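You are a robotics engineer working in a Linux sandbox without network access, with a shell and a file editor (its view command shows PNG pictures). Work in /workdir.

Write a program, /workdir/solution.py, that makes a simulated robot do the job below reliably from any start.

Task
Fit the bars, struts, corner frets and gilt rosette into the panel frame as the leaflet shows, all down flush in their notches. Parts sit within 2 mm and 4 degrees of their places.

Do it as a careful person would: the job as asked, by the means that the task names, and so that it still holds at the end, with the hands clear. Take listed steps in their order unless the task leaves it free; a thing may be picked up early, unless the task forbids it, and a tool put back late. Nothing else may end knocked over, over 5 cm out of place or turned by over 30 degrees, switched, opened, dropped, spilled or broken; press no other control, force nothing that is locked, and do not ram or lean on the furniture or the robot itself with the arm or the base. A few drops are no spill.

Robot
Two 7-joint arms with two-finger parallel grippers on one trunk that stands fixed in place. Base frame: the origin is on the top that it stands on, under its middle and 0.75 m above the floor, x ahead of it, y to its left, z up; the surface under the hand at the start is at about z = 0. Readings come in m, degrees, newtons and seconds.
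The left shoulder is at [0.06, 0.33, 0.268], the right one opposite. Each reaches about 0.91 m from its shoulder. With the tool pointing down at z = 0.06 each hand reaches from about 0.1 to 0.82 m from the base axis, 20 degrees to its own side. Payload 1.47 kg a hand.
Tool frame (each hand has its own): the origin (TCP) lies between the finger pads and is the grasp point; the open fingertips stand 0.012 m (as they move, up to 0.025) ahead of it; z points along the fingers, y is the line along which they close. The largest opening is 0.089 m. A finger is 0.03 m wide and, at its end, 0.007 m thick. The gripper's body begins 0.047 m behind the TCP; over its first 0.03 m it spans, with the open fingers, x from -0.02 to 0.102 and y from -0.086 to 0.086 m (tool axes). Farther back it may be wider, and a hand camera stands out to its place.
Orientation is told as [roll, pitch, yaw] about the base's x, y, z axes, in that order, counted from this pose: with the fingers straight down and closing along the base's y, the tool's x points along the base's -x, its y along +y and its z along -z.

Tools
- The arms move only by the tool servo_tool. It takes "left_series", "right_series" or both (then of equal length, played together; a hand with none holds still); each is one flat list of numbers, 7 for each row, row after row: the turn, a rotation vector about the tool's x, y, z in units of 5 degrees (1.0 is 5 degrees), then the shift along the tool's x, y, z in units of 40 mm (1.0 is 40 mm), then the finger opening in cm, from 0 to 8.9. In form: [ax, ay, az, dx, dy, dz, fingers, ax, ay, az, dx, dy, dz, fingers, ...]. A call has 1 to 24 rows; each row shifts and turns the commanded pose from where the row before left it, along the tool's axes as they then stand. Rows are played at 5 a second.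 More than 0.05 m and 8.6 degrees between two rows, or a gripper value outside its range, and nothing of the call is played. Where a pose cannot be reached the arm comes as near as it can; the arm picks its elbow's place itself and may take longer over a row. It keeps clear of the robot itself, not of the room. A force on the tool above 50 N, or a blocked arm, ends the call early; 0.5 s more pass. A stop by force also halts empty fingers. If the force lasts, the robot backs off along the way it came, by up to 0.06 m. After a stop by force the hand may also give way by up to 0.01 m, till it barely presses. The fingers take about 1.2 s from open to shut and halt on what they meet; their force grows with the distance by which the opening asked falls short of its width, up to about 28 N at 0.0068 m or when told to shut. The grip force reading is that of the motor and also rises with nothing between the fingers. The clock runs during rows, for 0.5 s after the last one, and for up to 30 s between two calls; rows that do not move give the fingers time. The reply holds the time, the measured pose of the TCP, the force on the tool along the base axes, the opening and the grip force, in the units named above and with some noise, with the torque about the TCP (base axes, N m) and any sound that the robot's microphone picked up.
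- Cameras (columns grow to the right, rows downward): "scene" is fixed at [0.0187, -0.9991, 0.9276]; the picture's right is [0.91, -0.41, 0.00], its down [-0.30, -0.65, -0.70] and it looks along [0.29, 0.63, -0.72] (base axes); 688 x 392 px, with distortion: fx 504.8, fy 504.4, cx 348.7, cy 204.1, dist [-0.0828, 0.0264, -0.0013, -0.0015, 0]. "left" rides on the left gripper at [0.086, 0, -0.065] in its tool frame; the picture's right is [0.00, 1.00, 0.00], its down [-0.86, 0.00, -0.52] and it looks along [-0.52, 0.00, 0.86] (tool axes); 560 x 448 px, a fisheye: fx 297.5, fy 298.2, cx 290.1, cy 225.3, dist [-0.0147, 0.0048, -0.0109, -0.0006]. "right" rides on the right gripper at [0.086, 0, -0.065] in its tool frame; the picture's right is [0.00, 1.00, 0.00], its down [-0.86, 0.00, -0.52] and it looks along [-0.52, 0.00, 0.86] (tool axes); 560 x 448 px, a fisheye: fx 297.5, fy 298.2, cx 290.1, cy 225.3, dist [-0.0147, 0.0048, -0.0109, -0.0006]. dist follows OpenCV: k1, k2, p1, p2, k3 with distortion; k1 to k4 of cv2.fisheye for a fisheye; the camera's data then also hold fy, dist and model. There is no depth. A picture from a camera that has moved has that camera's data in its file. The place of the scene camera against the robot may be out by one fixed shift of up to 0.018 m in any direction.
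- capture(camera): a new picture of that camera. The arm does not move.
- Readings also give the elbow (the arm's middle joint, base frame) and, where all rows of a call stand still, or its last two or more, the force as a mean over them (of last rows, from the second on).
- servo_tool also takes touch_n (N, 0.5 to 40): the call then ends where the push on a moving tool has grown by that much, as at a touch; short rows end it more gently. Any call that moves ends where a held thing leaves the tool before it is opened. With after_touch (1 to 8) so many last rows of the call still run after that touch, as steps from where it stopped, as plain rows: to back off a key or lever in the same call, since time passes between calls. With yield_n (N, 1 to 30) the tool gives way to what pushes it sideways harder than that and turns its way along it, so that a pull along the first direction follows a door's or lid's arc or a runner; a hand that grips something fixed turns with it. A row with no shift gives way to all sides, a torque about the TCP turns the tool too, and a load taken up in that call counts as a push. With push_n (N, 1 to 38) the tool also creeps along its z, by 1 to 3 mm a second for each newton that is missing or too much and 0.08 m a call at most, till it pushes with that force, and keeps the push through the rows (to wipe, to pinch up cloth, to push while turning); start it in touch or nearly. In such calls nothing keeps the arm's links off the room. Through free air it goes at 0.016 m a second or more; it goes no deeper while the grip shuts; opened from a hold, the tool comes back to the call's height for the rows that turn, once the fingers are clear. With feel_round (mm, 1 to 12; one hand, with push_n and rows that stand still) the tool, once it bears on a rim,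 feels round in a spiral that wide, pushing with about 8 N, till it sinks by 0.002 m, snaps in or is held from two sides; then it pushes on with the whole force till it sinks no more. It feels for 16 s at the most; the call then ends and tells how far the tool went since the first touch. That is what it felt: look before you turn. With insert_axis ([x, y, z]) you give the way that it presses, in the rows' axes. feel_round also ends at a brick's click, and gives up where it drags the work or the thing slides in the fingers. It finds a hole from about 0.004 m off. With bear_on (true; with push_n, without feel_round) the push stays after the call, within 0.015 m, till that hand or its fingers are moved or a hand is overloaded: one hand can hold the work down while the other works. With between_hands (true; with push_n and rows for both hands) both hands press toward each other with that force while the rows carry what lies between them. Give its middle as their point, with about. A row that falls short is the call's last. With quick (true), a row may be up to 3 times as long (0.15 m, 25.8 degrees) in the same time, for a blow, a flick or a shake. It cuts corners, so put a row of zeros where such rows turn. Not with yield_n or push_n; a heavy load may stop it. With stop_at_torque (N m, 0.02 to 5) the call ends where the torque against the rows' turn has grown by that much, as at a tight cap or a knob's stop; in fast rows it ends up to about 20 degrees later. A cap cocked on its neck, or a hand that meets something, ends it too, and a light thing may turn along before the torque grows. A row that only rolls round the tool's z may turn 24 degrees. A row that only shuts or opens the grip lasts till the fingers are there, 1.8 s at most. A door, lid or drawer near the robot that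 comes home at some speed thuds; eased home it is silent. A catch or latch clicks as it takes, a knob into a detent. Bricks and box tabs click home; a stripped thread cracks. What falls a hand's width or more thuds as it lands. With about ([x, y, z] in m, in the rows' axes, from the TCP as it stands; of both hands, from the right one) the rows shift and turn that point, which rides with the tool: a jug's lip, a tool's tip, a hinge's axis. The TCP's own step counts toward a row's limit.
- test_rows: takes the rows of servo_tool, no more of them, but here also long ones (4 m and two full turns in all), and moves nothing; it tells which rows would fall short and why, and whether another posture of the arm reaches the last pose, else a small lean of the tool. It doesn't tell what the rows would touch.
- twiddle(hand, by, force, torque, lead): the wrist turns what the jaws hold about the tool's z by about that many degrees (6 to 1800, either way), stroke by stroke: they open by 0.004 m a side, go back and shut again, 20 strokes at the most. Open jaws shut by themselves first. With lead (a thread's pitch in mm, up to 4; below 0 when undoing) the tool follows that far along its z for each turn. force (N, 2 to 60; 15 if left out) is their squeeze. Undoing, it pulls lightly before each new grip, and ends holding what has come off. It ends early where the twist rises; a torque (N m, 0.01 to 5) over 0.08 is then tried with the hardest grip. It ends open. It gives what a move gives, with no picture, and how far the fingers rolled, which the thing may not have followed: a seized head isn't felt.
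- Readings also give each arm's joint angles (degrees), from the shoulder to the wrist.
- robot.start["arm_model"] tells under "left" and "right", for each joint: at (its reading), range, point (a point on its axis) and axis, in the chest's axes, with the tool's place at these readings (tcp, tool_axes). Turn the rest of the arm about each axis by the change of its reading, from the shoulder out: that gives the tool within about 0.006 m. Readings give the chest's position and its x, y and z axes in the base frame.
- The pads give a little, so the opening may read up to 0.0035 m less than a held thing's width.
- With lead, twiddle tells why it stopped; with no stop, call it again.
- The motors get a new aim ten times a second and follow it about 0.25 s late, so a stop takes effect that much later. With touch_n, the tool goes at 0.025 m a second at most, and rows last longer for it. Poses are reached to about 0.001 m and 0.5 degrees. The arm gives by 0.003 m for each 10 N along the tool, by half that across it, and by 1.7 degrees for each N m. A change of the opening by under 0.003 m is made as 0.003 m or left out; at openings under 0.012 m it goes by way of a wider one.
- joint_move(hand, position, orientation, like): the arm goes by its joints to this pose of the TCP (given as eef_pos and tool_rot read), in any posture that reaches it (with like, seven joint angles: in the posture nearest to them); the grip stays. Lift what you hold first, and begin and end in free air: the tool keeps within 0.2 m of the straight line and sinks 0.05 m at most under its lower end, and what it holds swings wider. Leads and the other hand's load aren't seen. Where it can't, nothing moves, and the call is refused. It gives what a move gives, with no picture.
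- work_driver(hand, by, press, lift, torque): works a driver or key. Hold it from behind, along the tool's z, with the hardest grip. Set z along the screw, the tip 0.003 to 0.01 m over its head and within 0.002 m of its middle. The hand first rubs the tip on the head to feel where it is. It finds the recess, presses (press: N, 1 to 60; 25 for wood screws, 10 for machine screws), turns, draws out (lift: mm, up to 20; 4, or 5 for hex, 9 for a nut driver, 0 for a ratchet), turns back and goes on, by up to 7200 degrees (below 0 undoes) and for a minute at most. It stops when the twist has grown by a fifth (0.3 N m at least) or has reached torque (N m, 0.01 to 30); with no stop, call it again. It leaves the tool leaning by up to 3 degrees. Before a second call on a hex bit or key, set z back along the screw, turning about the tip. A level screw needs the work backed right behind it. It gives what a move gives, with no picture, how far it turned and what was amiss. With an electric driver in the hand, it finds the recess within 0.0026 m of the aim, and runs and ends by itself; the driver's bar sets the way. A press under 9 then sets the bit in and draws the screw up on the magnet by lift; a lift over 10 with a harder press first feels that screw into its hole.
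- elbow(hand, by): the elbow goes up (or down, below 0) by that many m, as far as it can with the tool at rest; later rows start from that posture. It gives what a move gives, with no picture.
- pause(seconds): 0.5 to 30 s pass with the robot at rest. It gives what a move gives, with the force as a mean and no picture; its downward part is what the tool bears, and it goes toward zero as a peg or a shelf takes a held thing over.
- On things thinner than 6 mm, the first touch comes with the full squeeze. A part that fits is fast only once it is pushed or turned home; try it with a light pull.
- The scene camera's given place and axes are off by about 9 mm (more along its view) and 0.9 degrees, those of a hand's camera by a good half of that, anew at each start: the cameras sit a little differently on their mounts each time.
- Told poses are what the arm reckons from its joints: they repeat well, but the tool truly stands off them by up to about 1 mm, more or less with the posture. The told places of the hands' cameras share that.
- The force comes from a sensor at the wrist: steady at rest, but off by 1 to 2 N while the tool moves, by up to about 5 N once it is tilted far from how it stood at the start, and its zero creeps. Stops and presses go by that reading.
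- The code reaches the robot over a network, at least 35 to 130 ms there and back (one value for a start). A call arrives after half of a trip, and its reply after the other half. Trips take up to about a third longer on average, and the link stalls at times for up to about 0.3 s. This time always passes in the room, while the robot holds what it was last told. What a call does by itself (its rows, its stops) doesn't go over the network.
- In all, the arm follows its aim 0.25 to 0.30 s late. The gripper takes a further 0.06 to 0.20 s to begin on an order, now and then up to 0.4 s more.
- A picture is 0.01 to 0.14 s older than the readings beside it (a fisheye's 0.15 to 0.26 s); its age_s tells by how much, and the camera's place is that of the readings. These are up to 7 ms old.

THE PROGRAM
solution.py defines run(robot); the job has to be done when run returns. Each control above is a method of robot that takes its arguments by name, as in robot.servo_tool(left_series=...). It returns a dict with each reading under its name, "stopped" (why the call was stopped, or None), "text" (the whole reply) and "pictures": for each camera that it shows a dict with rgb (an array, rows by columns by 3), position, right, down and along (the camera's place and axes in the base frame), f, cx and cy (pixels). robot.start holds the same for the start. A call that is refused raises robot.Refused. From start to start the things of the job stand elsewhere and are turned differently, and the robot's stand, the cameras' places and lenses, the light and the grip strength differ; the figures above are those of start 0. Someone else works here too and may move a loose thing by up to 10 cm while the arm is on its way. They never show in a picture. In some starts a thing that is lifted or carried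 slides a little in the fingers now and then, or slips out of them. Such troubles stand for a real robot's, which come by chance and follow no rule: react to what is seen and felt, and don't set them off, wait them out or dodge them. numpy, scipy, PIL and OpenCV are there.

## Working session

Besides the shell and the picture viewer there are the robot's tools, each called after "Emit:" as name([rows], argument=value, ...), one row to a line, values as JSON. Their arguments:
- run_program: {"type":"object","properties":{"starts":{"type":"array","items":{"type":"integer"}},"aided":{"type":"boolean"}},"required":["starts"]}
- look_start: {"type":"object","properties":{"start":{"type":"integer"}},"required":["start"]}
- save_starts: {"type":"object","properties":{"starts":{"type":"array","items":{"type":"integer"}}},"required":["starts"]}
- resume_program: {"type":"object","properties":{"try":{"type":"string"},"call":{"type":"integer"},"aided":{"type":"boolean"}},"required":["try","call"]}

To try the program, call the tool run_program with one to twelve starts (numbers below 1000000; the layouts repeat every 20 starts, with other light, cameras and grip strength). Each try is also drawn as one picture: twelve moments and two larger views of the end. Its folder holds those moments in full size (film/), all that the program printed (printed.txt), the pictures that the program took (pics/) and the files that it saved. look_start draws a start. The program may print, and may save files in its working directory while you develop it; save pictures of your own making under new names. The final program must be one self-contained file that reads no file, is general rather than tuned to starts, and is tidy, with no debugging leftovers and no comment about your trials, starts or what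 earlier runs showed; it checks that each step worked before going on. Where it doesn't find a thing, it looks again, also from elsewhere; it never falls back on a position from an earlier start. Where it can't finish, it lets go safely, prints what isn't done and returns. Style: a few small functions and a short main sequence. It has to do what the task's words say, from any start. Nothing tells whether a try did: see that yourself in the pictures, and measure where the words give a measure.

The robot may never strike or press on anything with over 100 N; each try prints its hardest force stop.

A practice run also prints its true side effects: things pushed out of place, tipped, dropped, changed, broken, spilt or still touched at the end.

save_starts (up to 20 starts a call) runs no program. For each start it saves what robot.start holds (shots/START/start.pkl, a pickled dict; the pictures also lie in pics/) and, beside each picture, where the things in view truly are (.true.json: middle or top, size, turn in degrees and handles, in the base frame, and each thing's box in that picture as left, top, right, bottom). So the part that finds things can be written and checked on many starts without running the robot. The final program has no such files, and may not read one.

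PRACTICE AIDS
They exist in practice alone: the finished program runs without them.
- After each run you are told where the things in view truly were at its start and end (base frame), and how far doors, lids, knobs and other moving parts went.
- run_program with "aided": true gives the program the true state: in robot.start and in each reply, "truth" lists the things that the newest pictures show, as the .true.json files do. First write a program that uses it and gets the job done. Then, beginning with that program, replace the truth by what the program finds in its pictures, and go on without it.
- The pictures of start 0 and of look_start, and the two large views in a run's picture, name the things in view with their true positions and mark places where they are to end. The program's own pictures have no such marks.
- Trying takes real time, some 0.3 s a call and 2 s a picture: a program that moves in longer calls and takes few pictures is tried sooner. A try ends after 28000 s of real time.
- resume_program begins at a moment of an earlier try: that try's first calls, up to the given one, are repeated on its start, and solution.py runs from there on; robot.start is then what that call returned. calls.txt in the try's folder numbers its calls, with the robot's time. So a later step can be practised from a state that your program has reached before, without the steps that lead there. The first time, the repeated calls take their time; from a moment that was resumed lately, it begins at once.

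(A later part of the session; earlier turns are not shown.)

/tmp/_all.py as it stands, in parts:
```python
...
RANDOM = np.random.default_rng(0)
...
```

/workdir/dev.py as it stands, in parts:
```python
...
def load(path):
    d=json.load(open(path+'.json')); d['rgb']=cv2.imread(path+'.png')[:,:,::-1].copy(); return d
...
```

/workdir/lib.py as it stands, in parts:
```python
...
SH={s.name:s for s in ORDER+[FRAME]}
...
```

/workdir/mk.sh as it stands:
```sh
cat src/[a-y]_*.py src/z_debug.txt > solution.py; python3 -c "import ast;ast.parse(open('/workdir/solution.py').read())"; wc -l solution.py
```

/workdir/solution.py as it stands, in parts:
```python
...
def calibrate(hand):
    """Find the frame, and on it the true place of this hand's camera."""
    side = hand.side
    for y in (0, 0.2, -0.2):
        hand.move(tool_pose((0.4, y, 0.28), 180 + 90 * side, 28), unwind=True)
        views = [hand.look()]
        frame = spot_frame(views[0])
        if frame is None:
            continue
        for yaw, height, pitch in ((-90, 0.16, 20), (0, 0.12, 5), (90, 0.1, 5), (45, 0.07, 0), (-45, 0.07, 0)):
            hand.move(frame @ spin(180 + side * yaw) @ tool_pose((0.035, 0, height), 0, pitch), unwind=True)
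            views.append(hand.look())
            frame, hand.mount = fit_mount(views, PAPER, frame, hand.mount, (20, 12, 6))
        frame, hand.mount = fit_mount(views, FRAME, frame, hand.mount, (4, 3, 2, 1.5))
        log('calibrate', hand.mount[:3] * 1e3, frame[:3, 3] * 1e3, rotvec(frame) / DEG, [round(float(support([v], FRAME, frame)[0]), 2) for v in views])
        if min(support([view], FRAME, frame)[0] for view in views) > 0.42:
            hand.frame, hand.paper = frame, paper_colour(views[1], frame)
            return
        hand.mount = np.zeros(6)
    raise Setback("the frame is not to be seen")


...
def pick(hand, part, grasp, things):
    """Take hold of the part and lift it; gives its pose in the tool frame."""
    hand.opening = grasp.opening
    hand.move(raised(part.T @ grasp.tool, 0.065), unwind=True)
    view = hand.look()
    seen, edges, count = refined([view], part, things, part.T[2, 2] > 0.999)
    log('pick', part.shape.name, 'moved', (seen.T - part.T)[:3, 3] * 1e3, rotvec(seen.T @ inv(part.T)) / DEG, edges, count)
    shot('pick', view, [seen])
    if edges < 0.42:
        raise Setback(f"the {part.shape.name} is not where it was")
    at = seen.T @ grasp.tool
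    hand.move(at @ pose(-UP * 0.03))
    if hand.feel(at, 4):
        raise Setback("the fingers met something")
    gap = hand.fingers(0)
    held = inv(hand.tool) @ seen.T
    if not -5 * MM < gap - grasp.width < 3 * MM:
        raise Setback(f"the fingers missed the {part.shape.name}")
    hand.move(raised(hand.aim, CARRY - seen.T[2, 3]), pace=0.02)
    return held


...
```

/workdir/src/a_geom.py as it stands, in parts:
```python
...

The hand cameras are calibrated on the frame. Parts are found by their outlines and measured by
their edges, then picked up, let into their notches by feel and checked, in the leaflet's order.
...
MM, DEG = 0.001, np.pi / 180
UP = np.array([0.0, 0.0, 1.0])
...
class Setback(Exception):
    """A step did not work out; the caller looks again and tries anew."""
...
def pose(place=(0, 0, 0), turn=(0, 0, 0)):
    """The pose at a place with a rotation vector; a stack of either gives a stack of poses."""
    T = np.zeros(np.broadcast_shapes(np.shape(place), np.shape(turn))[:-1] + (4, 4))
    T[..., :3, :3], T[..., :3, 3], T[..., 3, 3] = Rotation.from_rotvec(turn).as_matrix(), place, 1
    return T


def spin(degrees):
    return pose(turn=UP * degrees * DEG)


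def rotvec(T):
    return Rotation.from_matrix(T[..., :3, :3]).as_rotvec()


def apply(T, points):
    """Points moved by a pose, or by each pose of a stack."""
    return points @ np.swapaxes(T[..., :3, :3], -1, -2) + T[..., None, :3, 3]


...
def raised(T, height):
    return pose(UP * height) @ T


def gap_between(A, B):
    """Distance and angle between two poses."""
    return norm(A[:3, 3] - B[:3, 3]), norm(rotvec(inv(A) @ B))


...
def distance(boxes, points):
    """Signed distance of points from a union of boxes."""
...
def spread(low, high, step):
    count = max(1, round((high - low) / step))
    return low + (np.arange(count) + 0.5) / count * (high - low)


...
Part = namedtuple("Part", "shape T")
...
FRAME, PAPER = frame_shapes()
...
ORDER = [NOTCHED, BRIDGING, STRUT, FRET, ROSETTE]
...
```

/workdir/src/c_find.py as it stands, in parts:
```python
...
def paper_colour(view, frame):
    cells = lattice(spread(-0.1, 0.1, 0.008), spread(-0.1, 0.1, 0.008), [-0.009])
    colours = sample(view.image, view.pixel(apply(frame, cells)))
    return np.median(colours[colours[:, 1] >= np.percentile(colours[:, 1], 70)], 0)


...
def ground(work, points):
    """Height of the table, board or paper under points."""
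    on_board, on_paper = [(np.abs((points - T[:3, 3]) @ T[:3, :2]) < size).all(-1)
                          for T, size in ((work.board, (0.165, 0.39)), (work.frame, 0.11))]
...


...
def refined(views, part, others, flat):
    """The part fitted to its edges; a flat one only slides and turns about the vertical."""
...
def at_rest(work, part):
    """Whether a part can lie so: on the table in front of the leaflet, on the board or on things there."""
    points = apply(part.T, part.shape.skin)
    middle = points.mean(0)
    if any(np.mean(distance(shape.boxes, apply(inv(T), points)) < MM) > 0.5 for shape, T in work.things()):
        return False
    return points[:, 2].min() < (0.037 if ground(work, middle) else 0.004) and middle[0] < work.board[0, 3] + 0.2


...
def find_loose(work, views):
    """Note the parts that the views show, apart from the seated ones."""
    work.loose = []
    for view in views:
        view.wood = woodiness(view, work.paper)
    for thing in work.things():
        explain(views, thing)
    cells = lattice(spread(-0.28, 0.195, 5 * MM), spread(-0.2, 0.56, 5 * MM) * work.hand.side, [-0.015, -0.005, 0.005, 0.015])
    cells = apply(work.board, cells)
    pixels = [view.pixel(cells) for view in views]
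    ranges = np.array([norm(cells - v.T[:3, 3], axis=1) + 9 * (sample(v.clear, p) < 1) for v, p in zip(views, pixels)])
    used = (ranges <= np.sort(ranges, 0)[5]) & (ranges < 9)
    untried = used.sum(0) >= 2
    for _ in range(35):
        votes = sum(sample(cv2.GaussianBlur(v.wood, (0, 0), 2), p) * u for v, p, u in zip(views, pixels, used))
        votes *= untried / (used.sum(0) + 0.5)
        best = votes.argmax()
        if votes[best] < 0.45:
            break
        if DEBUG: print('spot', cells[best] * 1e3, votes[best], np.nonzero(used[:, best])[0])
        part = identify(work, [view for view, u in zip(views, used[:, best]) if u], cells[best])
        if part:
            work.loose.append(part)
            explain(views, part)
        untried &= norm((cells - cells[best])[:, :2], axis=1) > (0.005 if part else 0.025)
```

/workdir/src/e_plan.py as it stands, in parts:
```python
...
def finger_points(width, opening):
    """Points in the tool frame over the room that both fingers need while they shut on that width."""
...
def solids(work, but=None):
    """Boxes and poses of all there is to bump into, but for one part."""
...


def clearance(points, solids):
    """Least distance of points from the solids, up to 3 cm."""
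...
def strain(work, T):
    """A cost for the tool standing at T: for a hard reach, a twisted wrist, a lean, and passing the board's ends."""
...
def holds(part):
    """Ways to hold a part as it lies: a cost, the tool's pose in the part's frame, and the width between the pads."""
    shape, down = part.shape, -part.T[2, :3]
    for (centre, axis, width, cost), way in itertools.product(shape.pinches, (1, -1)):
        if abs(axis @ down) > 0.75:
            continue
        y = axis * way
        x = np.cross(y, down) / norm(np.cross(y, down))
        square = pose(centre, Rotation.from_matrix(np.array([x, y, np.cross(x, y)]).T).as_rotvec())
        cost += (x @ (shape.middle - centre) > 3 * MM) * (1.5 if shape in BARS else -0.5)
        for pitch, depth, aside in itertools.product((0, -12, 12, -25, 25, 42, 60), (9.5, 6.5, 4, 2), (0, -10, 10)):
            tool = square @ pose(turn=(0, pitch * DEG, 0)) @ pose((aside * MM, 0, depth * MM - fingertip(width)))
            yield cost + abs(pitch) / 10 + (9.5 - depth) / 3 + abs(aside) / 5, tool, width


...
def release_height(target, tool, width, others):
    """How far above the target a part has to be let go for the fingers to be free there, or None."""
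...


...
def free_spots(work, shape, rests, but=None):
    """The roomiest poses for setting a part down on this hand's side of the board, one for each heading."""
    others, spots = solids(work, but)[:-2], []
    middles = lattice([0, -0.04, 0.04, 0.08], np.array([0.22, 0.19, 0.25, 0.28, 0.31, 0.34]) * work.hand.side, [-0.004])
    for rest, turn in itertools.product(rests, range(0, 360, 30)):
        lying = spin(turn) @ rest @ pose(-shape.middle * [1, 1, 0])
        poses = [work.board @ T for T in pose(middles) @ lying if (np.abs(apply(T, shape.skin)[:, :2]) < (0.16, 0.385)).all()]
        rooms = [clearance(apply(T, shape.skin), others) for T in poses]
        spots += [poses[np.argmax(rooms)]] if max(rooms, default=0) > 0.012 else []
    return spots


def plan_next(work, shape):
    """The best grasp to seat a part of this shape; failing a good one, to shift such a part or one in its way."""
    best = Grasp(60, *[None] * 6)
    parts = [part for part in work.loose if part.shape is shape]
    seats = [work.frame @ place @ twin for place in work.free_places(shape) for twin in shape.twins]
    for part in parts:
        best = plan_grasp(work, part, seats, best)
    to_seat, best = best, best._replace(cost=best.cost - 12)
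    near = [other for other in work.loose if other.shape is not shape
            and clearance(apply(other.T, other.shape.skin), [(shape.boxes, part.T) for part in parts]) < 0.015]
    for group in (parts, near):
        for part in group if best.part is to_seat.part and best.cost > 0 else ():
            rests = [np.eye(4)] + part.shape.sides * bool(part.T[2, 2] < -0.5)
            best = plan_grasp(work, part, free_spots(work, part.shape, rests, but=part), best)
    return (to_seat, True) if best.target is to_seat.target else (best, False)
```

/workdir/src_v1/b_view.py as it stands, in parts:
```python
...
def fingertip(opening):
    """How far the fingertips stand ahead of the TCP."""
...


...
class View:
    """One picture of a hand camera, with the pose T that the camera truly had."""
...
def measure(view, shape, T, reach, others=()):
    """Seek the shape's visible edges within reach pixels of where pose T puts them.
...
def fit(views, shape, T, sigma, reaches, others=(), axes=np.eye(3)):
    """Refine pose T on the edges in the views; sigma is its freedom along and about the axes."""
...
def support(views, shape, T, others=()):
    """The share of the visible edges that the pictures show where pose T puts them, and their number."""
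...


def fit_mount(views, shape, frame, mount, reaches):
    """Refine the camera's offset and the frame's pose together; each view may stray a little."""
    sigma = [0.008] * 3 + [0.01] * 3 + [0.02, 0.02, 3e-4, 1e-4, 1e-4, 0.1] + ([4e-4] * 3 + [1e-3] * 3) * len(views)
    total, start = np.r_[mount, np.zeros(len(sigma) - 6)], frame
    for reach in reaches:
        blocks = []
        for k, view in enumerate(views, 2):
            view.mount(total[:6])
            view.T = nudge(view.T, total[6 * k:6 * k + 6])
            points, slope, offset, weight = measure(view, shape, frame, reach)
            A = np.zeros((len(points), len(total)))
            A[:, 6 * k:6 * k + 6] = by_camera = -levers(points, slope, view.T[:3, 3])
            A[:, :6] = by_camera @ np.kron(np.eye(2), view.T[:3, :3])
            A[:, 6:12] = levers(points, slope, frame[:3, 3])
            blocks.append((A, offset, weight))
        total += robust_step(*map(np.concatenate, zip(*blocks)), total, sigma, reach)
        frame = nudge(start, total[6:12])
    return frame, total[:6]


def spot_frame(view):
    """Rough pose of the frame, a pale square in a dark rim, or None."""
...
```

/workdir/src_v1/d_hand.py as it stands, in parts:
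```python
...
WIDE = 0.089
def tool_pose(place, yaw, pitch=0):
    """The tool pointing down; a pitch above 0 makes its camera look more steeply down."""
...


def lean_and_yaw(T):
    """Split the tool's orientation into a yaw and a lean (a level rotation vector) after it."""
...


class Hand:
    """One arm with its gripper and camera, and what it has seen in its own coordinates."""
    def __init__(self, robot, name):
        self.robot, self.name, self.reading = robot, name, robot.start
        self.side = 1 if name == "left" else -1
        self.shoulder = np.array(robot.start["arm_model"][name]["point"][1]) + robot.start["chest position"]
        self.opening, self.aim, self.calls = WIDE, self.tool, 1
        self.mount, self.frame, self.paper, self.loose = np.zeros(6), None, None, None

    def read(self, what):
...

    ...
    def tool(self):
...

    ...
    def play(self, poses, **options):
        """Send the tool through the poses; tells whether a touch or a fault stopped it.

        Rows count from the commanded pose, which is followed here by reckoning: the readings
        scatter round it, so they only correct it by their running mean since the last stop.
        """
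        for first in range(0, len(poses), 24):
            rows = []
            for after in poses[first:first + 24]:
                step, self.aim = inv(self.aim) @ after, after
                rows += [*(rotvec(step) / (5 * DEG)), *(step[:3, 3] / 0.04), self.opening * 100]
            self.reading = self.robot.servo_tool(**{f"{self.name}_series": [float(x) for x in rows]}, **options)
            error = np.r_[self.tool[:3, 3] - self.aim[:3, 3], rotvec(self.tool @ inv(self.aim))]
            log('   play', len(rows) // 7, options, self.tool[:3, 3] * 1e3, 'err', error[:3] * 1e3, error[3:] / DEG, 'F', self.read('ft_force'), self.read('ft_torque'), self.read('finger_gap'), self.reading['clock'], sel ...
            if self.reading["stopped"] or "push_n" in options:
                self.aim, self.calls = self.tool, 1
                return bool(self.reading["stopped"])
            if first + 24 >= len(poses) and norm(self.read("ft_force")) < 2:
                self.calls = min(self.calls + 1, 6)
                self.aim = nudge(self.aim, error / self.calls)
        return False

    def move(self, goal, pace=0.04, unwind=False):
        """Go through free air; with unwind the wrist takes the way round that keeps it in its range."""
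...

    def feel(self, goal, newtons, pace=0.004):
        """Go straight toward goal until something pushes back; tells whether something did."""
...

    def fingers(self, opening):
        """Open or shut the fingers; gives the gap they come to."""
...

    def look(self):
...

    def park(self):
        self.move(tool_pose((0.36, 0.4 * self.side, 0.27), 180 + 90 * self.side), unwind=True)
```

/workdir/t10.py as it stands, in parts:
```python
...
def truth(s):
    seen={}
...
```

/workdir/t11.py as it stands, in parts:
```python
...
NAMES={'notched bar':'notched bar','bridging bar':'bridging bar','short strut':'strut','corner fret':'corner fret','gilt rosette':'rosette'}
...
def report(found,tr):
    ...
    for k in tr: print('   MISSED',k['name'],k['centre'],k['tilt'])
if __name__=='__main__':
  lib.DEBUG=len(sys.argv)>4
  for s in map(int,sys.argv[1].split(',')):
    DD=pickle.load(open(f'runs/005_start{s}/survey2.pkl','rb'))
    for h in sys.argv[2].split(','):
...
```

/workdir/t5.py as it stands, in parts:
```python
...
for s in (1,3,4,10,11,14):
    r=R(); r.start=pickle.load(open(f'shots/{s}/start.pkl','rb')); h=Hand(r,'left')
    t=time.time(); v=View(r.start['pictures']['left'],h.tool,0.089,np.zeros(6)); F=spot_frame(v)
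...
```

View /workdir/start0/pics/000_scene.png

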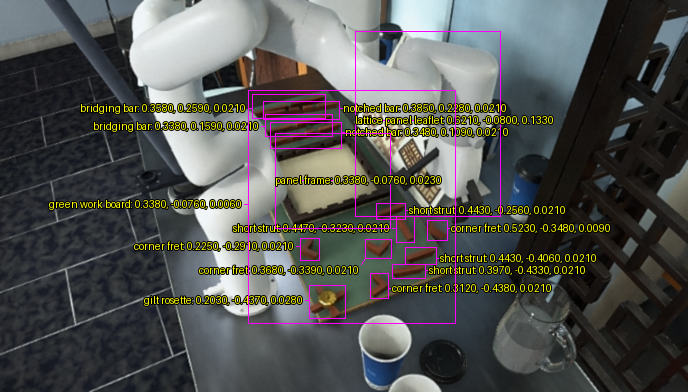

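```bash
cd /workdir; python - <<'EOF'
p='src/e_plan.py'; s=open(p).read()
s=s.replace("lying = spin(turn) @ rest @ pose(-shape.middle * [1, 1, 0])","lying = spin(turn) @ pose(apply(rest, shape.middle[None])[0] * [-1, -1, 0]) @ rest")
open(p,'w').write(s)
p='src/b_view.py'; s=open(p).read()
s=s.replace('''def fit_mount(views, shape, frame, mount, reaches):''','''def fit_mount(views, shape, frame, mount, reaches, seated):''')
s=s.replace('''            points, slope, offset, weight = measure(view, shape, frame, reach)
''','''            points, slope, offset, weight = measure(view, shape, frame, reach, [(s, frame @ T) for s, T in seated])
''')
open(p,'w').write(s)
p='src/d_hand.py'; s=open(p).read()
s=s.replace('''        self.opening, self.aim, self.calls = WIDE, self.tool, 1
        self.mount, self.frame, self.paper, self.loose = np.zeros(6), None, None, None
''','''        self.opening, self.aim, self.calls, self.mount = WIDE, self.tool, 1, np.zeros(6)
''')
s=s.replace('''    def park(self):
''','''    def rise(self, height):
        """Go straight up until the fingertips are at least that high."""
        lacking = height - apply(self.aim, UP[None] * fingertip(0))[0, 2]
        if lacking > 0:
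            self.move(raised(self.aim, lacking), pace=0.02)

    def park(self):
        self.rise(0.15)
''')
s=s.replace("self.reading['stopped'] or ''","(self.reading['stopped'] or '')[:90]")
open(p,'w').write(s)
EOF
cat > src/f_job.py <<'EOF'


# ---------------------------------------------------------------- looking round

CLEAR = 0.08
FRAME_VIEWS = [(-90, 0.16, 20), (0, 0.12, 5), (90, 0.1, 5), (45, 0.07, 0), (-45, 0.07, 0)]
SIDE_VIEWS = [(0, 0.2, -90, 10), (0, 0.2, 0, 15), (0.03, 0.3, 0, 10), (-0.03, 0.3, 50, 15), (0, 0.25, 90, 10), (0.05, 0.27, 135, 15)]


class Work:
    """The hand at work and what it knows: the board, the frame, and the seated and the loose parts."""

    def __init__(self, robot):
        self.hand, self.other = Hand(robot, "right"), Hand(robot, "left")
        self.board = self.frame = self.paper = self.held = None
        self.seated, self.loose, self.surveyed, self.setbacks = [], [], False, 0

    def things(self):
        return [Part(FRAME, self.frame)] + [Part(shape, self.frame @ T) for shape, T in self.seated] + self.loose

    def free_places(self, shape):
        return [place for place in shape.places if not any(place is T for _, T in self.seated)]

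    def missing(self):
        return [shape for shape in ORDER for _ in self.free_places(shape)]

    def change_hands(self):
        self.hand.park()
        self.hand, self.other, self.surveyed = self.other, self.hand, False


def study_frame(work):
    """Find the frame, and on it the true place of the hand's camera; gives the views of it."""
    hand, mount = work.hand, work.hand.mount
    hand.rise(0.12)
    hand.opening = WIDE
    for y, frame in ((0, work.frame), (0.15, None), (-0.15, None)):
        hand.move(tool_pose((0.4, y, 0.28), 180 + 90 * hand.side, 28), unwind=True)
        views = [hand.look()]
        frame = spot_frame(views[0]) if frame is None else frame
        if frame is None:
            continue
        for yaw, height, pitch in FRAME_VIEWS:
            hand.move(frame @ spin(180 + hand.side * yaw) @ tool_pose((0.035, 0, height), 0, pitch), unwind=True)
            views.append(hand.look())
            frame, hand.mount = fit_mount(views, PAPER, frame, hand.mount, (20, 12, 6), work.seated)
        frame, hand.mount = fit_mount(views, FRAME, frame, hand.mount, (4, 3, 2, 1.5), work.seated)
        seated = [(shape, frame @ T) for shape, T in work.seated]
        log('calibrate', hand.name, hand.mount[:3] * 1e3, frame[:3, 3] * 1e3, rotvec(frame) / DEG, [round(float(support([v], FRAME, frame, seated)[0]), 2) for v in views])
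        for v in views: shot('frame', v, [Part(FRAME, frame)] + [Part(*p) for p in seated])
        if min(support([view], FRAME, frame, seated)[0] for view in views) > 0.42:
            work.frame, work.paper = frame, paper_colour(views[1], frame)
            work.board = frame if work.board is None else work.board
            return views
        hand.mount = mount
    raise Setback("the frame is not to be seen")


def sits_flush(work, views, shape, place):
    """Whether the views show a part of this shape down in that place."""
    T, others = work.frame @ place, [(s, work.frame @ P) for s, P in work.seated if P is not place] + [(FRAME, work.frame)]
    seen = fit(views, shape, T, [2 * MM, 2 * MM, 4 * MM, 6 * DEG, 6 * DEG, 3 * DEG], (8, 6, 4, 3, 2), others)
    stray = norm(apply(seen, shape.skin) - apply(T, shape.skin), axis=1).max()
    log('flush', shape.name, (inv(T) @ seen)[:3, 3] * 1e3, rotvec(inv(T) @ seen) / DEG, 'stray', stray * 1e3, support(views, shape, seen, others)[0], support(views, shape, T, others)[0])
    return stray < 2.5 * MM and support(views, shape, seen, others)[0] > 0.35


def inspect(work):
    """Look at the panel from all round and strike off any part that no longer sits flush; gives the views."""
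    views = study_frame(work)
    work.seated = [part for part in work.seated if sits_flush(work, views[1:], *part)]
    return views


def survey(work):
    """Find the loose parts on the frame and on this hand's side of it, each time from slightly other places."""
    hand, views = work.hand, inspect(work)
    for x, y, yaw, pitch in SIDE_VIEWS:
        x, y = (x, y * hand.side) + RANDOM.uniform(-0.01, 0.01, 2) * min(work.setbacks, 3)
        hand.move(work.board @ tool_pose((x, y, 0.17), 180 + yaw * hand.side, pitch), unwind=True)
        views.append(hand.look())
    find_loose(work, views)
    work.surveyed = True
    for v in views[6:]: shot('survey', v, work.loose)


# ---------------------------------------------------------------- picking and placing

def carry(work, target):
    """Take the held part over a target pose, with its underside just clear of all that lies about."""
    hand, (shape, held) = work.hand, work.held
    height = max(apply(T, thing.skin)[:, 2].max() for thing, T in work.things()) + 0.012
    for T in (hand.aim @ held, target):
        hand.move(raised(T, height - apply(T, shape.skin)[:, 2].min()) @ inv(held), pace=0.03, unwind=T is target)


def pick(work, grasp):
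    """Look at the part again from close by, and take hold of it."""
    hand, part = work.hand, grasp.part
    hand.rise(CLEAR)
    hand.opening = grasp.opening
    hand.move(raised(part.T @ grasp.tool @ pose(-UP * 0.03), 0.035), unwind=True)
    view = hand.look()
    others = [thing for thing in work.things() if thing is not part]
    seen, edges, count = refined([view], part, others, part.T[2, 2] > 0.999)
    log('pick', part.shape.name, 'moved', (seen.T - part.T)[:3, 3] * 1e3, rotvec(seen.T @ inv(part.T)) / DEG, edges, count, firmness([view], *seen, others))
    shot('pick', view, [seen])
    if edges < 0.42:
        raise Setback(f"the {part.shape.name} is not where it was")
    hand.move(seen.T @ grasp.tool @ pose(-UP * 0.03))
    if hand.feel(seen.T @ grasp.tool, 5):
        raise Setback("the fingers met something")
    gap = hand.fingers(0)
    work.loose = [thing for thing in work.loose if thing is not part]
    work.held = Part(part.shape, inv(hand.tool) @ seen.T)
    if not -5 * MM < gap - grasp.width < 3 * MM:
        work.held = None
        hand.fingers(grasp.opening)
        raise Setback(f"the fingers missed the {part.shape.name}")


def let_go(work):
    hand = work.hand
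    hand.fingers(min(float(hand.read("finger_gap")) + 7 * MM, WIDE))
    work.held = None
    hand.move(hand.aim @ pose(-UP * 0.02), pace=0.01)


def set_down(work, target):
    """Put the held part on the board."""
    hand, (shape, held) = work.hand, work.held
    carry(work, target)
    hand.feel(raised(target, -6 * MM) @ inv(held), 4)
    log('set down', (hand.tool @ held - target)[:3, 3] * 1e3)
    let_go(work)
    work.loose.append(Part(shape, target))


def sight(work):
    """Measure the part in the fingers and the frame under it in one picture."""
    view, (shape, held) = work.hand.look(), work.held
    sigma = [2 * MM, 0.7 * MM, 0.7 * MM, 0.5 * DEG, 1.5 * DEG, 0.5 * DEG]
    T = fit([view], shape, view.tool @ held, sigma, (8, 5, 3, 2, 2), axes=view.tool[:3, :3])
    others = [(s, work.frame @ P) for s, P in work.seated] + [(shape, T)]
    frame = fit([view], FRAME, work.frame, [2 * MM, 2 * MM, 0.5 * MM, 0.1 * DEG, 0.1 * DEG, DEG], (8, 5, 3, 2, 1.5), others)
    new = inv(view.tool) @ T
    log('held', (new - held)[:3, 3] * 1e3, rotvec(new @ inv(held)) / DEG, *support([view], shape, T), firmness([view], shape, T), 'frame', (frame - work.frame)[:3, 3] * 1e3, rotvec(frame @ inv(work.frame)) / DEG, support([view], FRAME, frame, others)[0])
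    shot('held', view, [Part(shape, T), Part(FRAME, frame)])
    shift, turn = gap_between(view.tool @ held, T)
    if shift > 2 * MM or turn > 2.5 * DEG or support([view], shape, T)[0] < 0.42:
        raise Setback(f"the {shape.name} has slid in the fingers")
    if support([view], FRAME, frame, others)[0] < 0.42:
        raise Setback("the frame is not where it was")
    work.held, work.frame = Part(shape, inv(view.tool) @ T), frame


def let_in(work, spot, lift):
    """Lower the held part into its notches, trying a little to each side while it bears on their rims."""
    hand = work.hand
    for shift in np.array([(0, 0, 0), (0.7, 0.3, 0), (-0.7, -0.3, 0), (0.3, -0.7, 0), (-0.3, 0.7, 0)]) * MM:
        hand.move(raised(work.frame @ spot, 0.023) @ inv(work.held.T), pace=0.01)
        sight(work)
        seat = work.frame @ spot @ pose(shift) @ inv(work.held.T)
        hand.move(raised(seat, 0.021))
        hand.feel(raised(seat, lift - 1.5 * MM), 8, pace=0.003)
        log('down', shift * 1e3, 'lift', lift * 1e3, 'at', (inv(work.frame @ spot) @ hand.tool @ work.held.T)[:3, 3] * 1e3)
        if hand.tool[2, 3] - seat[2, 3] < 8 * MM + lift / 4:
            return
    raise Setback(f"the {work.held.shape.name} does not go in")


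def press_home(work, shape, T):
    """Push a part down with the shut fingertips; gives how far it then stands above its place T."""
    hand = work.hand
    hand.rise(0.062)
    top = apply(T, np.array([[*shape.middle[:2], shape.boxes[:, 1, 2].max()]]))[0]
    flush = tool_pose(top + UP * fingertip(0), lean_and_yaw(hand.aim)[1] / DEG)
    hand.opening = 0
    hand.move(raised(flush, 0.024))
    hand.fingers(0)
    hand.feel(raised(flush, -5 * MM), 8)
    height = hand.tool[2, 3] - flush[2, 3]
    hand.rise(CLEAR)
    return height


def seat(work, grasp):
    """Fit the held part into its place, press it home and check it by touch and by sight."""
    shape, spot = grasp.part.shape, inv(work.frame) @ grasp.target
    place = min(work.free_places(shape), key=lambda T: norm((T - spot)[:3, 3]))
    carry(work, grasp.target)
    sight(work)
    let_in(work, spot, grasp.lift)
    let_go(work)
    height = press_home(work, shape, work.frame @ spot)
    view = work.hand.look()
    seen, edges, _ = refined([view], Part(shape, work.frame @ spot), work.things(), True)
    log('placed', 'height', height * 1e3, (inv(work.frame @ spot) @ seen.T)[:3, 3] * 1e3, rotvec(inv(work.frame @ spot) @ seen.T) / DEG, edges)
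    shot('placed', view, [seen])
    if abs(height) > 2 * MM or edges < 0.42:
        raise Setback(f"the {shape.name} does not sit flush")
    work.seated.append((shape, place))


def put_aside(work):
    """After a setback, set down whatever is still in the fingers."""
    hand, (shape, held) = work.hand, work.held
    if hand.fingers(0) < 5 * MM:
        work.held = None
        return
    lying = hand.aim @ held
    spots = free_spots(work, shape, [np.eye(4)]) or [raised(lying, 0.021 - lying[2, 3])]
    set_down(work, min(spots, key=lambda T: strain(work, T @ inv(held)) + gap_between(T, lying)[1]))


# ---------------------------------------------------------------- the job

def advance(work):
    """Do the next thing that the job needs."""
    if work.held:
        put_aside(work)
    elif not work.surveyed:
        survey(work)
    else:
        grasp, to_seat = plan_next(work, work.missing()[0])
        if grasp.part is None:
            return work.change_hands()
        log('=====', grasp.part.shape.name, 'seat' if to_seat else 'SHIFT', 'cost', grasp.cost, 'width', grasp.width, 'open', grasp.opening, 'lift', grasp.lift, 'tips', (grasp.tool @ pose(UP * fingertip(grasp.width)))[:3, 3] * 1e3, grasp.tool[:3, 2], 'at', grasp.part.T[:3, 3] * 1e3, grasp.part.T[2, :3])
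        pick(work, grasp)
        if to_seat:
            seat(work, grasp)
        else:
            set_down(work, grasp.target)
        if not work.missing():
            inspect(work)


def run(robot):
    work = Work(robot)
    work.change_hands()
    for _ in range(45):
        try:
            if work.missing():
                advance(work)
        except (Setback, robot.Refused) as trouble:
            print(f"Looking again: {trouble}.")
            log('SETBACK', trouble)
            work.setbacks, work.surveyed = work.setbacks + 1, False
    work.hand.park()
    print("Not fitted:", [shape.name for shape in work.missing()])
EOF
python - <<'EOF'
p='/workdir/src/b_view.py'; s=open(p).read()
s=s.replace('''def fit_mount(''','''def firmness(views, shape, T, others=()):
    """The support of the edges along the shape's x and of those along its y."""
    _, slope, offset, weight = map(np.concatenate, zip(*[measure(v, shape, T, 2.5, others) for v in views]))
    across = np.abs(slope @ T[:3, :2]).argmax(1)
    return [(round(float(np.sum((weight * np.exp(-0.5 * offset ** 2))[across == k]) / max((across == k).sum(), 1)), 2), int((across == k).sum())) for k in (0, 1)]


def fit_mount(''')
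open(p,'w').write(s)
EOF
cat > src/z_debug.txt <<'EOF'


np.set_printoptions(precision=2, suppress=True, linewidth=400)
_LOG, _N = open('log.txt', 'w'), [0]


def log(*a):
    print(*[round(float(x), 3) if isinstance(x, (float, np.floating)) else x for x in a], file=_LOG, flush=True)


def shot(tag, view, items):
    import pickle
    _N[0] += 1
    log('   shot', _N[0], tag)
    pickle.dump(dict(lens=view.lens, tool=view.tool, opening=view.opening, T=view.T, items=[(p.shape.name, p.T) for p in items]), open(f's{_N[0]:03d}_{tag}.pkl', 'wb'))
EOF
cat > t13.py <<'EOF'
# planner + detector bench on stored surveys
import lib
from lib import *
from t11 import report, NAMES
from t10 import truth
cv2.setNumThreads(1)
class R: pass
def setup(s,h,fresh=False):
    DD=pickle.load(open(f'runs/005_start{s}/survey2.pkl','rb'))
    r=R(); r.start=pickle.load(open(f'shots/{s}/start.pkl','rb'))
    w=Work(r); D=DD[h]
    if h=='left': w.hand,w.other=w.other,w.hand
    w.frame=w.board=D['frame']; w.paper=D['paper']
    try:
        if fresh: raise FileNotFoundError
        w.loose=[Part(SH[n],T) for n,T in pickle.load(open(f'/workdir/v/loose{s}{h}.pkl','rb'))]
    except FileNotFoundError:
        t=time.time(); find_loose(w,[View(*c,D['mount']) for c in D['views']])
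        print(s,h,len(w.loose),round(time.time()-t,1))
        report(w.loose,[x for x in truth(s) if x['name'] in NAMES and (x['centre'][1]-w.frame[1,3])*w.hand.side>0])
        pickle.dump([(p.shape.name,p.T) for p in w.loose],open(f'/workdir/v/loose{s}{h}.pkl','wb'))
    return w
def describe(w,g):
    tips=g.tool@pose(UP*fingertip(g.width))
    return f"{g.cost:.1f} w {g.width*1e3:.0f} tips {tips[:3,3]*1e3} z {g.tool[:3,2]} open {g.opening*1e3:.0f} lift {g.lift*1e3:.0f} lean {np.degrees(np.arccos(-(g.part.T@g.tool)[2,2].clip(-1,1))):.0f} tilt {np.degrees(np.arccos(min(g.part.T[2,2],1))):.0f} at {(inv(w.board)@g.part.T)[:3,3]*1e3}"
def simulate(w,tag):
    while w.missing():
        shape=w.missing()[0]; t=time.time()
        g,to_seat=plan_next(w,shape)
        if g.part is None:
            if any(p.shape is shape for p in w.loose): print(tag,shape.name,'NO GRASP',[(p.T[:3,3]*1e3,p.T[2,:3]) for p in w.loose if p.shape is shape],round(time.time()-t,1))
            w.seated+= [(shape,T) for T in w.free_places(shape)]; continue
        if g.cost>6.5 or not to_seat: print(tag,g.part.shape.name,'seat' if to_seat else 'SHIFT',describe(w,g),round(time.time()-t,1))
        w.loose=[p for p in w.loose if p is not g.part]
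        if to_seat: w.seated.append((shape,min(w.free_places(shape),key=lambda T:norm((w.frame@T-g.target)[:3,3]))))
        else: w.loose.append(Part(g.part.shape,g.target))
if __name__=='__main__':
  for s in map(int,sys.argv[1].split(',')):
    for h in ('left','right'):
        simulate(setup(s,h,len(sys.argv)>2),s)
EOF
python - <<'EOF'
s=open('/workdir/t11.py').read().split("if __name__")[0]
open('/workdir/t11.py','w').write(s)
EOF
(python t13.py 0,2,3,7 > v/a.txt 2>&1 &  python t13.py 8,12,14,18,19 > v/b.txt 2>&1; wait); cat v/a.txt v/b.txt
```

```text
0 left 5 12.0
   BAD corner fret [ 226.29 -291.9    20.98] [99. 99. 99.] 0.0 None
0 right 11 7.7
   BAD notched bar [345.21 110.39  21.  ] [99. 99. 99.] 0.0 None
   BAD strut [255.3  162.04  20.99] [99. 99. 99.] 0.0 None
0 corner fret seat 7.3 w 12 tips [-0.   13.59  6.91] z [-0.   -0.42 -0.91] open 24 lift 0 lean 25 tilt 0 at [-135.5  -212.91   -4.61] 1.0
0 corner fret seat 27.5 w 12 tips [33.05  0.    8.09] z [ 0.53  0.   -0.85] open 24 lift 2 lean 27 tilt 41 at [ 167.17 -275.35   -2.86] 0.7
2 left 4 5.3
2 right 10 7.2
   BAD notched bar [395.68 159.25  21.03] [99. 99. 99.] 0.0 None
2 strut seat 7.8 w 12 tips [-0.  0. -5.] z [-0.  0. -1.] open 24 lift 0 lean 0 tilt 0 at [  97.13 -359.52   -4.6 ] 0.2
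3 left 4 10.5
3 right 10 11.9
   BAD notched bar [344.29  61.03  20.95] [99. 99. 99.] 0.0 None
3 corner fret seat 11.5 w 12 tips [-0.   13.56  6.79] z [-0.   -0.41 -0.91] open 24 lift 0 lean 1 tilt 24 at [  23.57 -412.12  -17.11] 0.7
3 corner fret seat 21.3 w 12 tips [15.17  0.   10.38] z [-0.73  0.   -0.69] open 24 lift 4 lean 25 tilt 22 at [ 191.09 -351.65  -16.3 ] 0.7
7 left 4 8.5
7 notched bar seat 11.7 w 12 tips [62. -0. -5.] z [-0. -0. -1.] open 17 lift 0 lean 0 tilt 0 at [ 37.39 314.77  -4.1 ] 0.4
7 right 11 9.0
   BAD notched bar [395.35 108.51  20.99] [99. 99. 99.] 0.0 None
   BAD bridging bar [384.65 159.44  20.97] [99. 99. 99.] 0.0 None
7 corner fret SHIFT 7.9 w 59 tips [13.12 13.12 -1.5 ] z [-0.27 -0.27 -0.92] open 71 lift 0 lean 0 tilt 23 at [ -77.22 -413.08  -13.48] 1.4
8 left 4 6.4
8 right 11 7.6
   BAD notched bar [345.48 110.31  21.06] [99. 99. 99.] 0.0 None
   BAD bridging bar [496.92 -38.34 106.64] [99. 99. 99.] 89.7 None
8 bridging bar seat 14.3 w 12 tips [-23.59   0.     0.43] z [-0.9   0.   -0.43] open 24 lift 5 lean 35 tilt 90 at [159.68  37.98  80.77] 1.8
8 corner fret seat 7.9 w 12 tips [13.59  0.    6.91] z [-0.42 -0.   -0.91] open 24 lift 0 lean 25 tilt 0 at [ -83.33 -270.21   -4.65] 0.9
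8 rosette seat 7.7 w 37 tips [-9.66  9.66 13.13] z [-0.41  0.41 -0.81] open 49 lift 0 lean 26 tilt 12 at [ -92.61 -410.28   -8.09] 0.2
12 left 5 12.2
   BAD corner fret [152.69 -95.16  12.51] [99. 99. 99.] 25.8 None
12 right 10 7.0
   BAD notched bar [345.67 207.3   20.99] [99. 99. 99.] 0.0 None
12 corner fret seat 12.8 w 12 tips [-0.   13.59  6.91] z [ 0.   -0.42 -0.91] open 24 lift 0 lean 25 tilt 0 at [ -95.84 -381.38   -4.69] 1.0
14 left 5 8.5
   BAD strut [ 498.59 -206.87   20.91] [99. 99. 99.] 0.0 None
14 strut seat 6.7 w 12 tips [ 0.85 -0.    2.69] z [ 0.42 -0.   -0.91] open 24 lift 0 lean 25 tilt 0 at [ 109.66 -182.94   -4.63] 0.1
14 right 11 11.3
   BAD notched bar [397.09 157.72  21.  ] [99. 99. 99.] 0.0 None
   BAD bridging bar [387.11 208.46  20.95] [99. 99. 99.] 0.0 None
14 corner fret seat 7.3 w 12 tips [12.79  0.    5.65] z [-0.47  0.   -0.88] open 24 lift 2 lean 0 tilt 28 at [ -12.49 -411.19  -14.58] 0.8
14 corner fret seat 8.0 w 12 tips [ 0.   27.85  2.69] z [ 0.    0.42 -0.91] open 24 lift 5 lean 25 tilt 0 at [  75.97 -405.08  -16.37] 0.3
18 left 4 13.2
18 bridging bar seat 15.8 w 12 tips [15. -0. -5.] z [-0. -0. -1.] open 24 lift 0 lean 0 tilt 0 at [-30.69 412.84 -16.19] 0.3
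18 right 10 6.3
   BAD notched bar [347.44 208.74  21.  ] [99. 99. 99.] 0.0 None
18 corner fret seat 8.0 w 12 tips [27.   0.   2.5] z [ 0.  0. -1.] open 24 lift 7 lean 0 tilt 0 at [-105.97 -265.01   -4.73] 1.3
19 left 6 11.9
   BAD rosette [ 293.91 -223.45   27.68] [99. 99. 99.] 0.0 None
   BAD strut [ 524.96 -139.18   20.97] [99. 99. 99.] 0.0 None
19 strut SHIFT 11.1 w 72 tips [ 0.   11.76 -2.71] z [-0.    0.21 -0.98] open 84 lift 0 lean 12 tilt 0 at [ 136.9  -112.67   -4.73] 1.9
19 right 10 16.7
   BAD notched bar [396.49 156.25  21.02] [99. 99. 99.] 0.0 None
19 strut NO GRASP [(array([ 522.64, -137.38,   20.95]), array([ 0., -0.,  1.]))] 3.6
19 corner fret seat 7.7 w 12 tips [-0.   13.59  6.91] z [-0.   -0.42 -0.91] open 24 lift 0 lean 25 tilt 0 at [-168.54 -333.58   -4.53] 1.2
19 corner fret NO GRASP [(array([ 474.57, -425.19,   26.92]), array([-0.63, -0.64,  0.44]))] 1.3
```

```bash
cd /workdir; python - <<'EOF'
p='src/c_find.py'; s=open(p).read()
s=s.replace("spread(-0.2, 0.56, 5 * MM)","spread(-0.13, 0.56, 5 * MM)")
s=s.replace('''    return points[:, 2].min() < (0.037 if ground(work, middle) else 0.004) and middle[0] < work.board[0, 3] + 0.2
''','''    low = points[:, 2].min() < (0.037 if ground(work, middle) else 0.004) and middle[2] < 0.06
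    return low and middle[0] < work.board[0, 3] + 0.2
''')
open(p,'w').write(s)
EOF
cat > t16.py <<'EOF'
from t13 import *
w=setup(19,'right')
for p in w.loose: print(p.shape.name,(inv(w.board)@p.T)[:3,3]*1e3,p.T[:3,0],p.T[2,:3])
for part in [p for p in w.loose if abs(p.T[0,3]-.5226)<.002 or p.T[2,2]<.6]:
    others=solids(w,part); res=[]
    print(part.shape.name, 'covered',clearance(apply(raised(part.T, 8 * MM), part.shape.skin), others))
    spots=free_spots(w,part.shape,[np.eye(4)],part); print(len(spots))
    for c,tool,width in holds(part):
        selfc=distance(part.shape.boxes, apply(tool, finger_points(width, width + 5 * MM))).min()
        room=clearance(apply(part.T @ tool, finger_points(width, width + 5*MM)), others)
        res.append((-min(room,selfc),c,strain(w,part.T@tool),width,selfc,room,tool))
    res.sort(key=lambda r:r[0])
    for r in res[:8]:
        tool=r[-1]
        print(np.array(r[1:3]),np.array(r[3:6])*1e3,(tool@pose(UP*fingertip(r[3])))[:3,3]*1e3,tool[:3,2],min([(round(strain(w,t@tool),1),release_height(t,tool,r[3],others) or 99) for t in spots],default=None))
EOF
python t16.py
```

```text
corner fret [  11.24 -278.71   -4.56] [-0.12  0.99  0.  ] [0. 0. 1.]
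strut [ 102.79 -230.08   -4.68] [ 1.   -0.03 -0.  ] [-0.  0.  1.]
strut [  73.01 -256.9    -4.41] [ 0.92  0.38 -0.  ] [-0.  0.  1.]
corner fret [ -16.99 -175.43   -4.63] [ 0.01 -1.   -0.  ] [-0. -0.  1.]
rosette [ -96.84 -195.25   -4.65] [-0.07 -1.   -0.  ] [-0. -0.  1.]
strut [ 103.16 -329.64   -4.46] [ 1.   -0.03  0.  ] [0. 0. 1.]
corner fret [  84.23 -399.19    1.44] [-0.75 -0.19 -0.63] [-0.63 -0.64  0.44]
strut [ 133.57 -111.6    -4.52] [0. 1. 0.] [ 0. -0.  1.]
corner fret [-168.54 -333.58   -4.53] [ 0.07 -1.   -0.  ] [-0. -0.  1.]
notched bar [  8.72 182.59  -4.44] [-1.  0.  0.] [ 0. -0.  1.]
corner fret covered 0.005944469003210536
12
[12.5   0.62] [59.1   3.17  5.35] [16.47 16.47 14.45] [ 0.71  0.71 -0.02] (np.float64(436.0), 99)
[13.  12.4] [59.1   3.17  5.35] [16.47 16.47 14.45] [ 0.71  0.71 -0.02] (np.float64(91.1), 99)
[11.2   1.76] [59.1   2.72  6.28] [18.01 18.01 13.7 ] [ 0.69  0.69 -0.25] (np.float64(253.5), 99)
[11.7  21.15] [59.1   2.72  6.28] [18.01 18.01 13.7 ] [ 0.69  0.69 -0.25] (np.float64(21.6), 99)
[8.5  6.79] [59.1   2.72  2.78] [22.15 22.15 10.59] [ 0.63  0.63 -0.44] (np.float64(151.5), 99)
[ 9.  30.9] [59.1   2.72  2.78] [22.15 22.15 10.59] [ 0.63  0.63 -0.44] (np.float64(8.5), 99)
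[14.7   5.42] [59.1   2.7   4.45] [14.34 14.34 14.67] [0.68 0.68 0.27] (np.float64(648.7), np.float64(0.005))
[11.83  0.81] [59.1   2.69  3.54] [17.88 17.88 14.41] [ 0.71  0.71 -0.02] (np.float64(436.3), 99)
strut covered -0.0006993022841879082
12
[8.5  6.47] [71.6   2.5   0.57] [ -0.  -10.    2.5] [-0.  0. -1.] (np.float64(0.0), 99)
[8.5 8.1] [71.6   2.5   0.57] [ -0.  -10.    2.5] [ 0.  0. -1.] (np.float64(0.0), 99)
[7.83 6.68] [71.6   2.5   0.57] [ -0.  -10.    0.5] [-0.  0. -1.] (np.float64(0.0), 99)
[7.83 8.1 ] [71.6   2.5   0.57] [ -0.  -10.    0.5] [ 0.  0. -1.] (np.float64(0.0), 99)
[7.   6.94] [71.6   2.5   0.57] [ -0. -10.  -2.] [-0.  0. -1.] (np.float64(0.0), 99)
[7.  8.1] [71.6   2.5   0.57] [ -0. -10.  -2.] [ 0.  0. -1.] (np.float64(0.0), 99)
[ 9.7  12.74] [71.6   2.5   0.27] [-0.   -9.37  0.46] [-0.    0.21 -0.98] (np.float64(0.0), 99)
[9.7  9.79] [71.6   2.5   0.27] [-0.   -9.37  0.46] [ 0.    0.21 -0.98] (np.float64(0.0), 99)
```

```bash
cd /workdir; sed -i 's/(9.5, 6.5, 4, 2), (0, -10, 10))/(9.5, 6.5, 4, 2), (0, -7, 7, -12.5, 12.5))/; s/Grasp(60, /Grasp(80, /' src/e_plan.py; python t13.py 19,0,3,7,14 | cut -c1-200; sh mk.sh; python -c "import ast;ast.parse(open('solution.py').read())"
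```

```text
19 strut SHIFT 9.8 w 72 tips [ 0.   13.58  0.74] z [-0.    0.21 -0.98] open 84 lift 0 lean 12 tilt 0 at [ 136.9  -112.67   -4.73] 2.6
19 strut seat 19.5 w 72 tips [ -0.  -12.5   2.5] z [-0.  0. -1.] open 84 lift 7 lean 0 tilt 0 at [ 133.57 -111.6    -4.52] 3.4
19 corner fret seat 8.2 w 12 tips [-0.   11.33  7.97] z [-0.   -0.42 -0.91] open 24 lift 0 lean 25 tilt 0 at [-168.54 -333.58   -4.53] 2.1
19 corner fret SHIFT 47.1 w 59 tips [19.63 19.63  9.01] z [ 0.63  0.63 -0.44] open 71 lift 0 lean 0 tilt 64 at [  84.23 -399.19    1.44] 2.3
0 corner fret seat 7.8 w 12 tips [-0.   11.33  7.97] z [-0.   -0.42 -0.91] open 24 lift 0 lean 25 tilt 0 at [-135.5  -212.91   -4.61] 1.5
0 corner fret seat 25.3 w 12 tips [30.5  0.   6.5] z [ 0.53  0.   -0.85] open 24 lift 1 lean 27 tilt 41 at [ 167.17 -275.35   -2.86] 0.9
3 corner fret seat 11.2 w 12 tips [-0.   15.49  5.42] z [-0.   -0.59 -0.81] open 24 lift 5 lean 12 tilt 24 at [  23.57 -412.12  -17.11] 1.1
3 corner fret seat 20.8 w 12 tips [12.    0.   10.82] z [-0.73  0.   -0.69] open 24 lift 0 lean 25 tilt 22 at [ 191.09 -351.65  -16.3 ] 1.1
7 notched bar seat 11.7 w 12 tips [62. -0. -5.] z [-0. -0. -1.] open 17 lift 0 lean 0 tilt 0 at [ 37.39 314.77  -4.1 ] 0.7
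7 corner fret SHIFT 7.9 w 59 tips [13.12 13.12 -1.5 ] z [-0.27 -0.27 -0.92] open 71 lift 0 lean 0 tilt 23 at [ -77.22 -413.08  -13.48] 2.3
14 strut seat 6.7 w 12 tips [ 0.85 -0.    2.69] z [ 0.42 -0.   -0.91] open 24 lift 0 lean 25 tilt 0 at [ 109.66 -182.94   -4.63] 0.2
14 corner fret seat 7.9 w 12 tips [14.08  0.    6.82] z [-0.47  0.   -0.88] open 24 lift 1 lean 0 tilt 28 at [ -12.49 -411.19  -14.58] 1.5
14 corner fret seat 8.0 w 12 tips [ 0.   27.85  2.69] z [ 0.    0.42 -0.91] open 24 lift 5 lean 25 tilt 0 at [  75.97 -405.08  -16.37] 0.4
1035 solution.py
```

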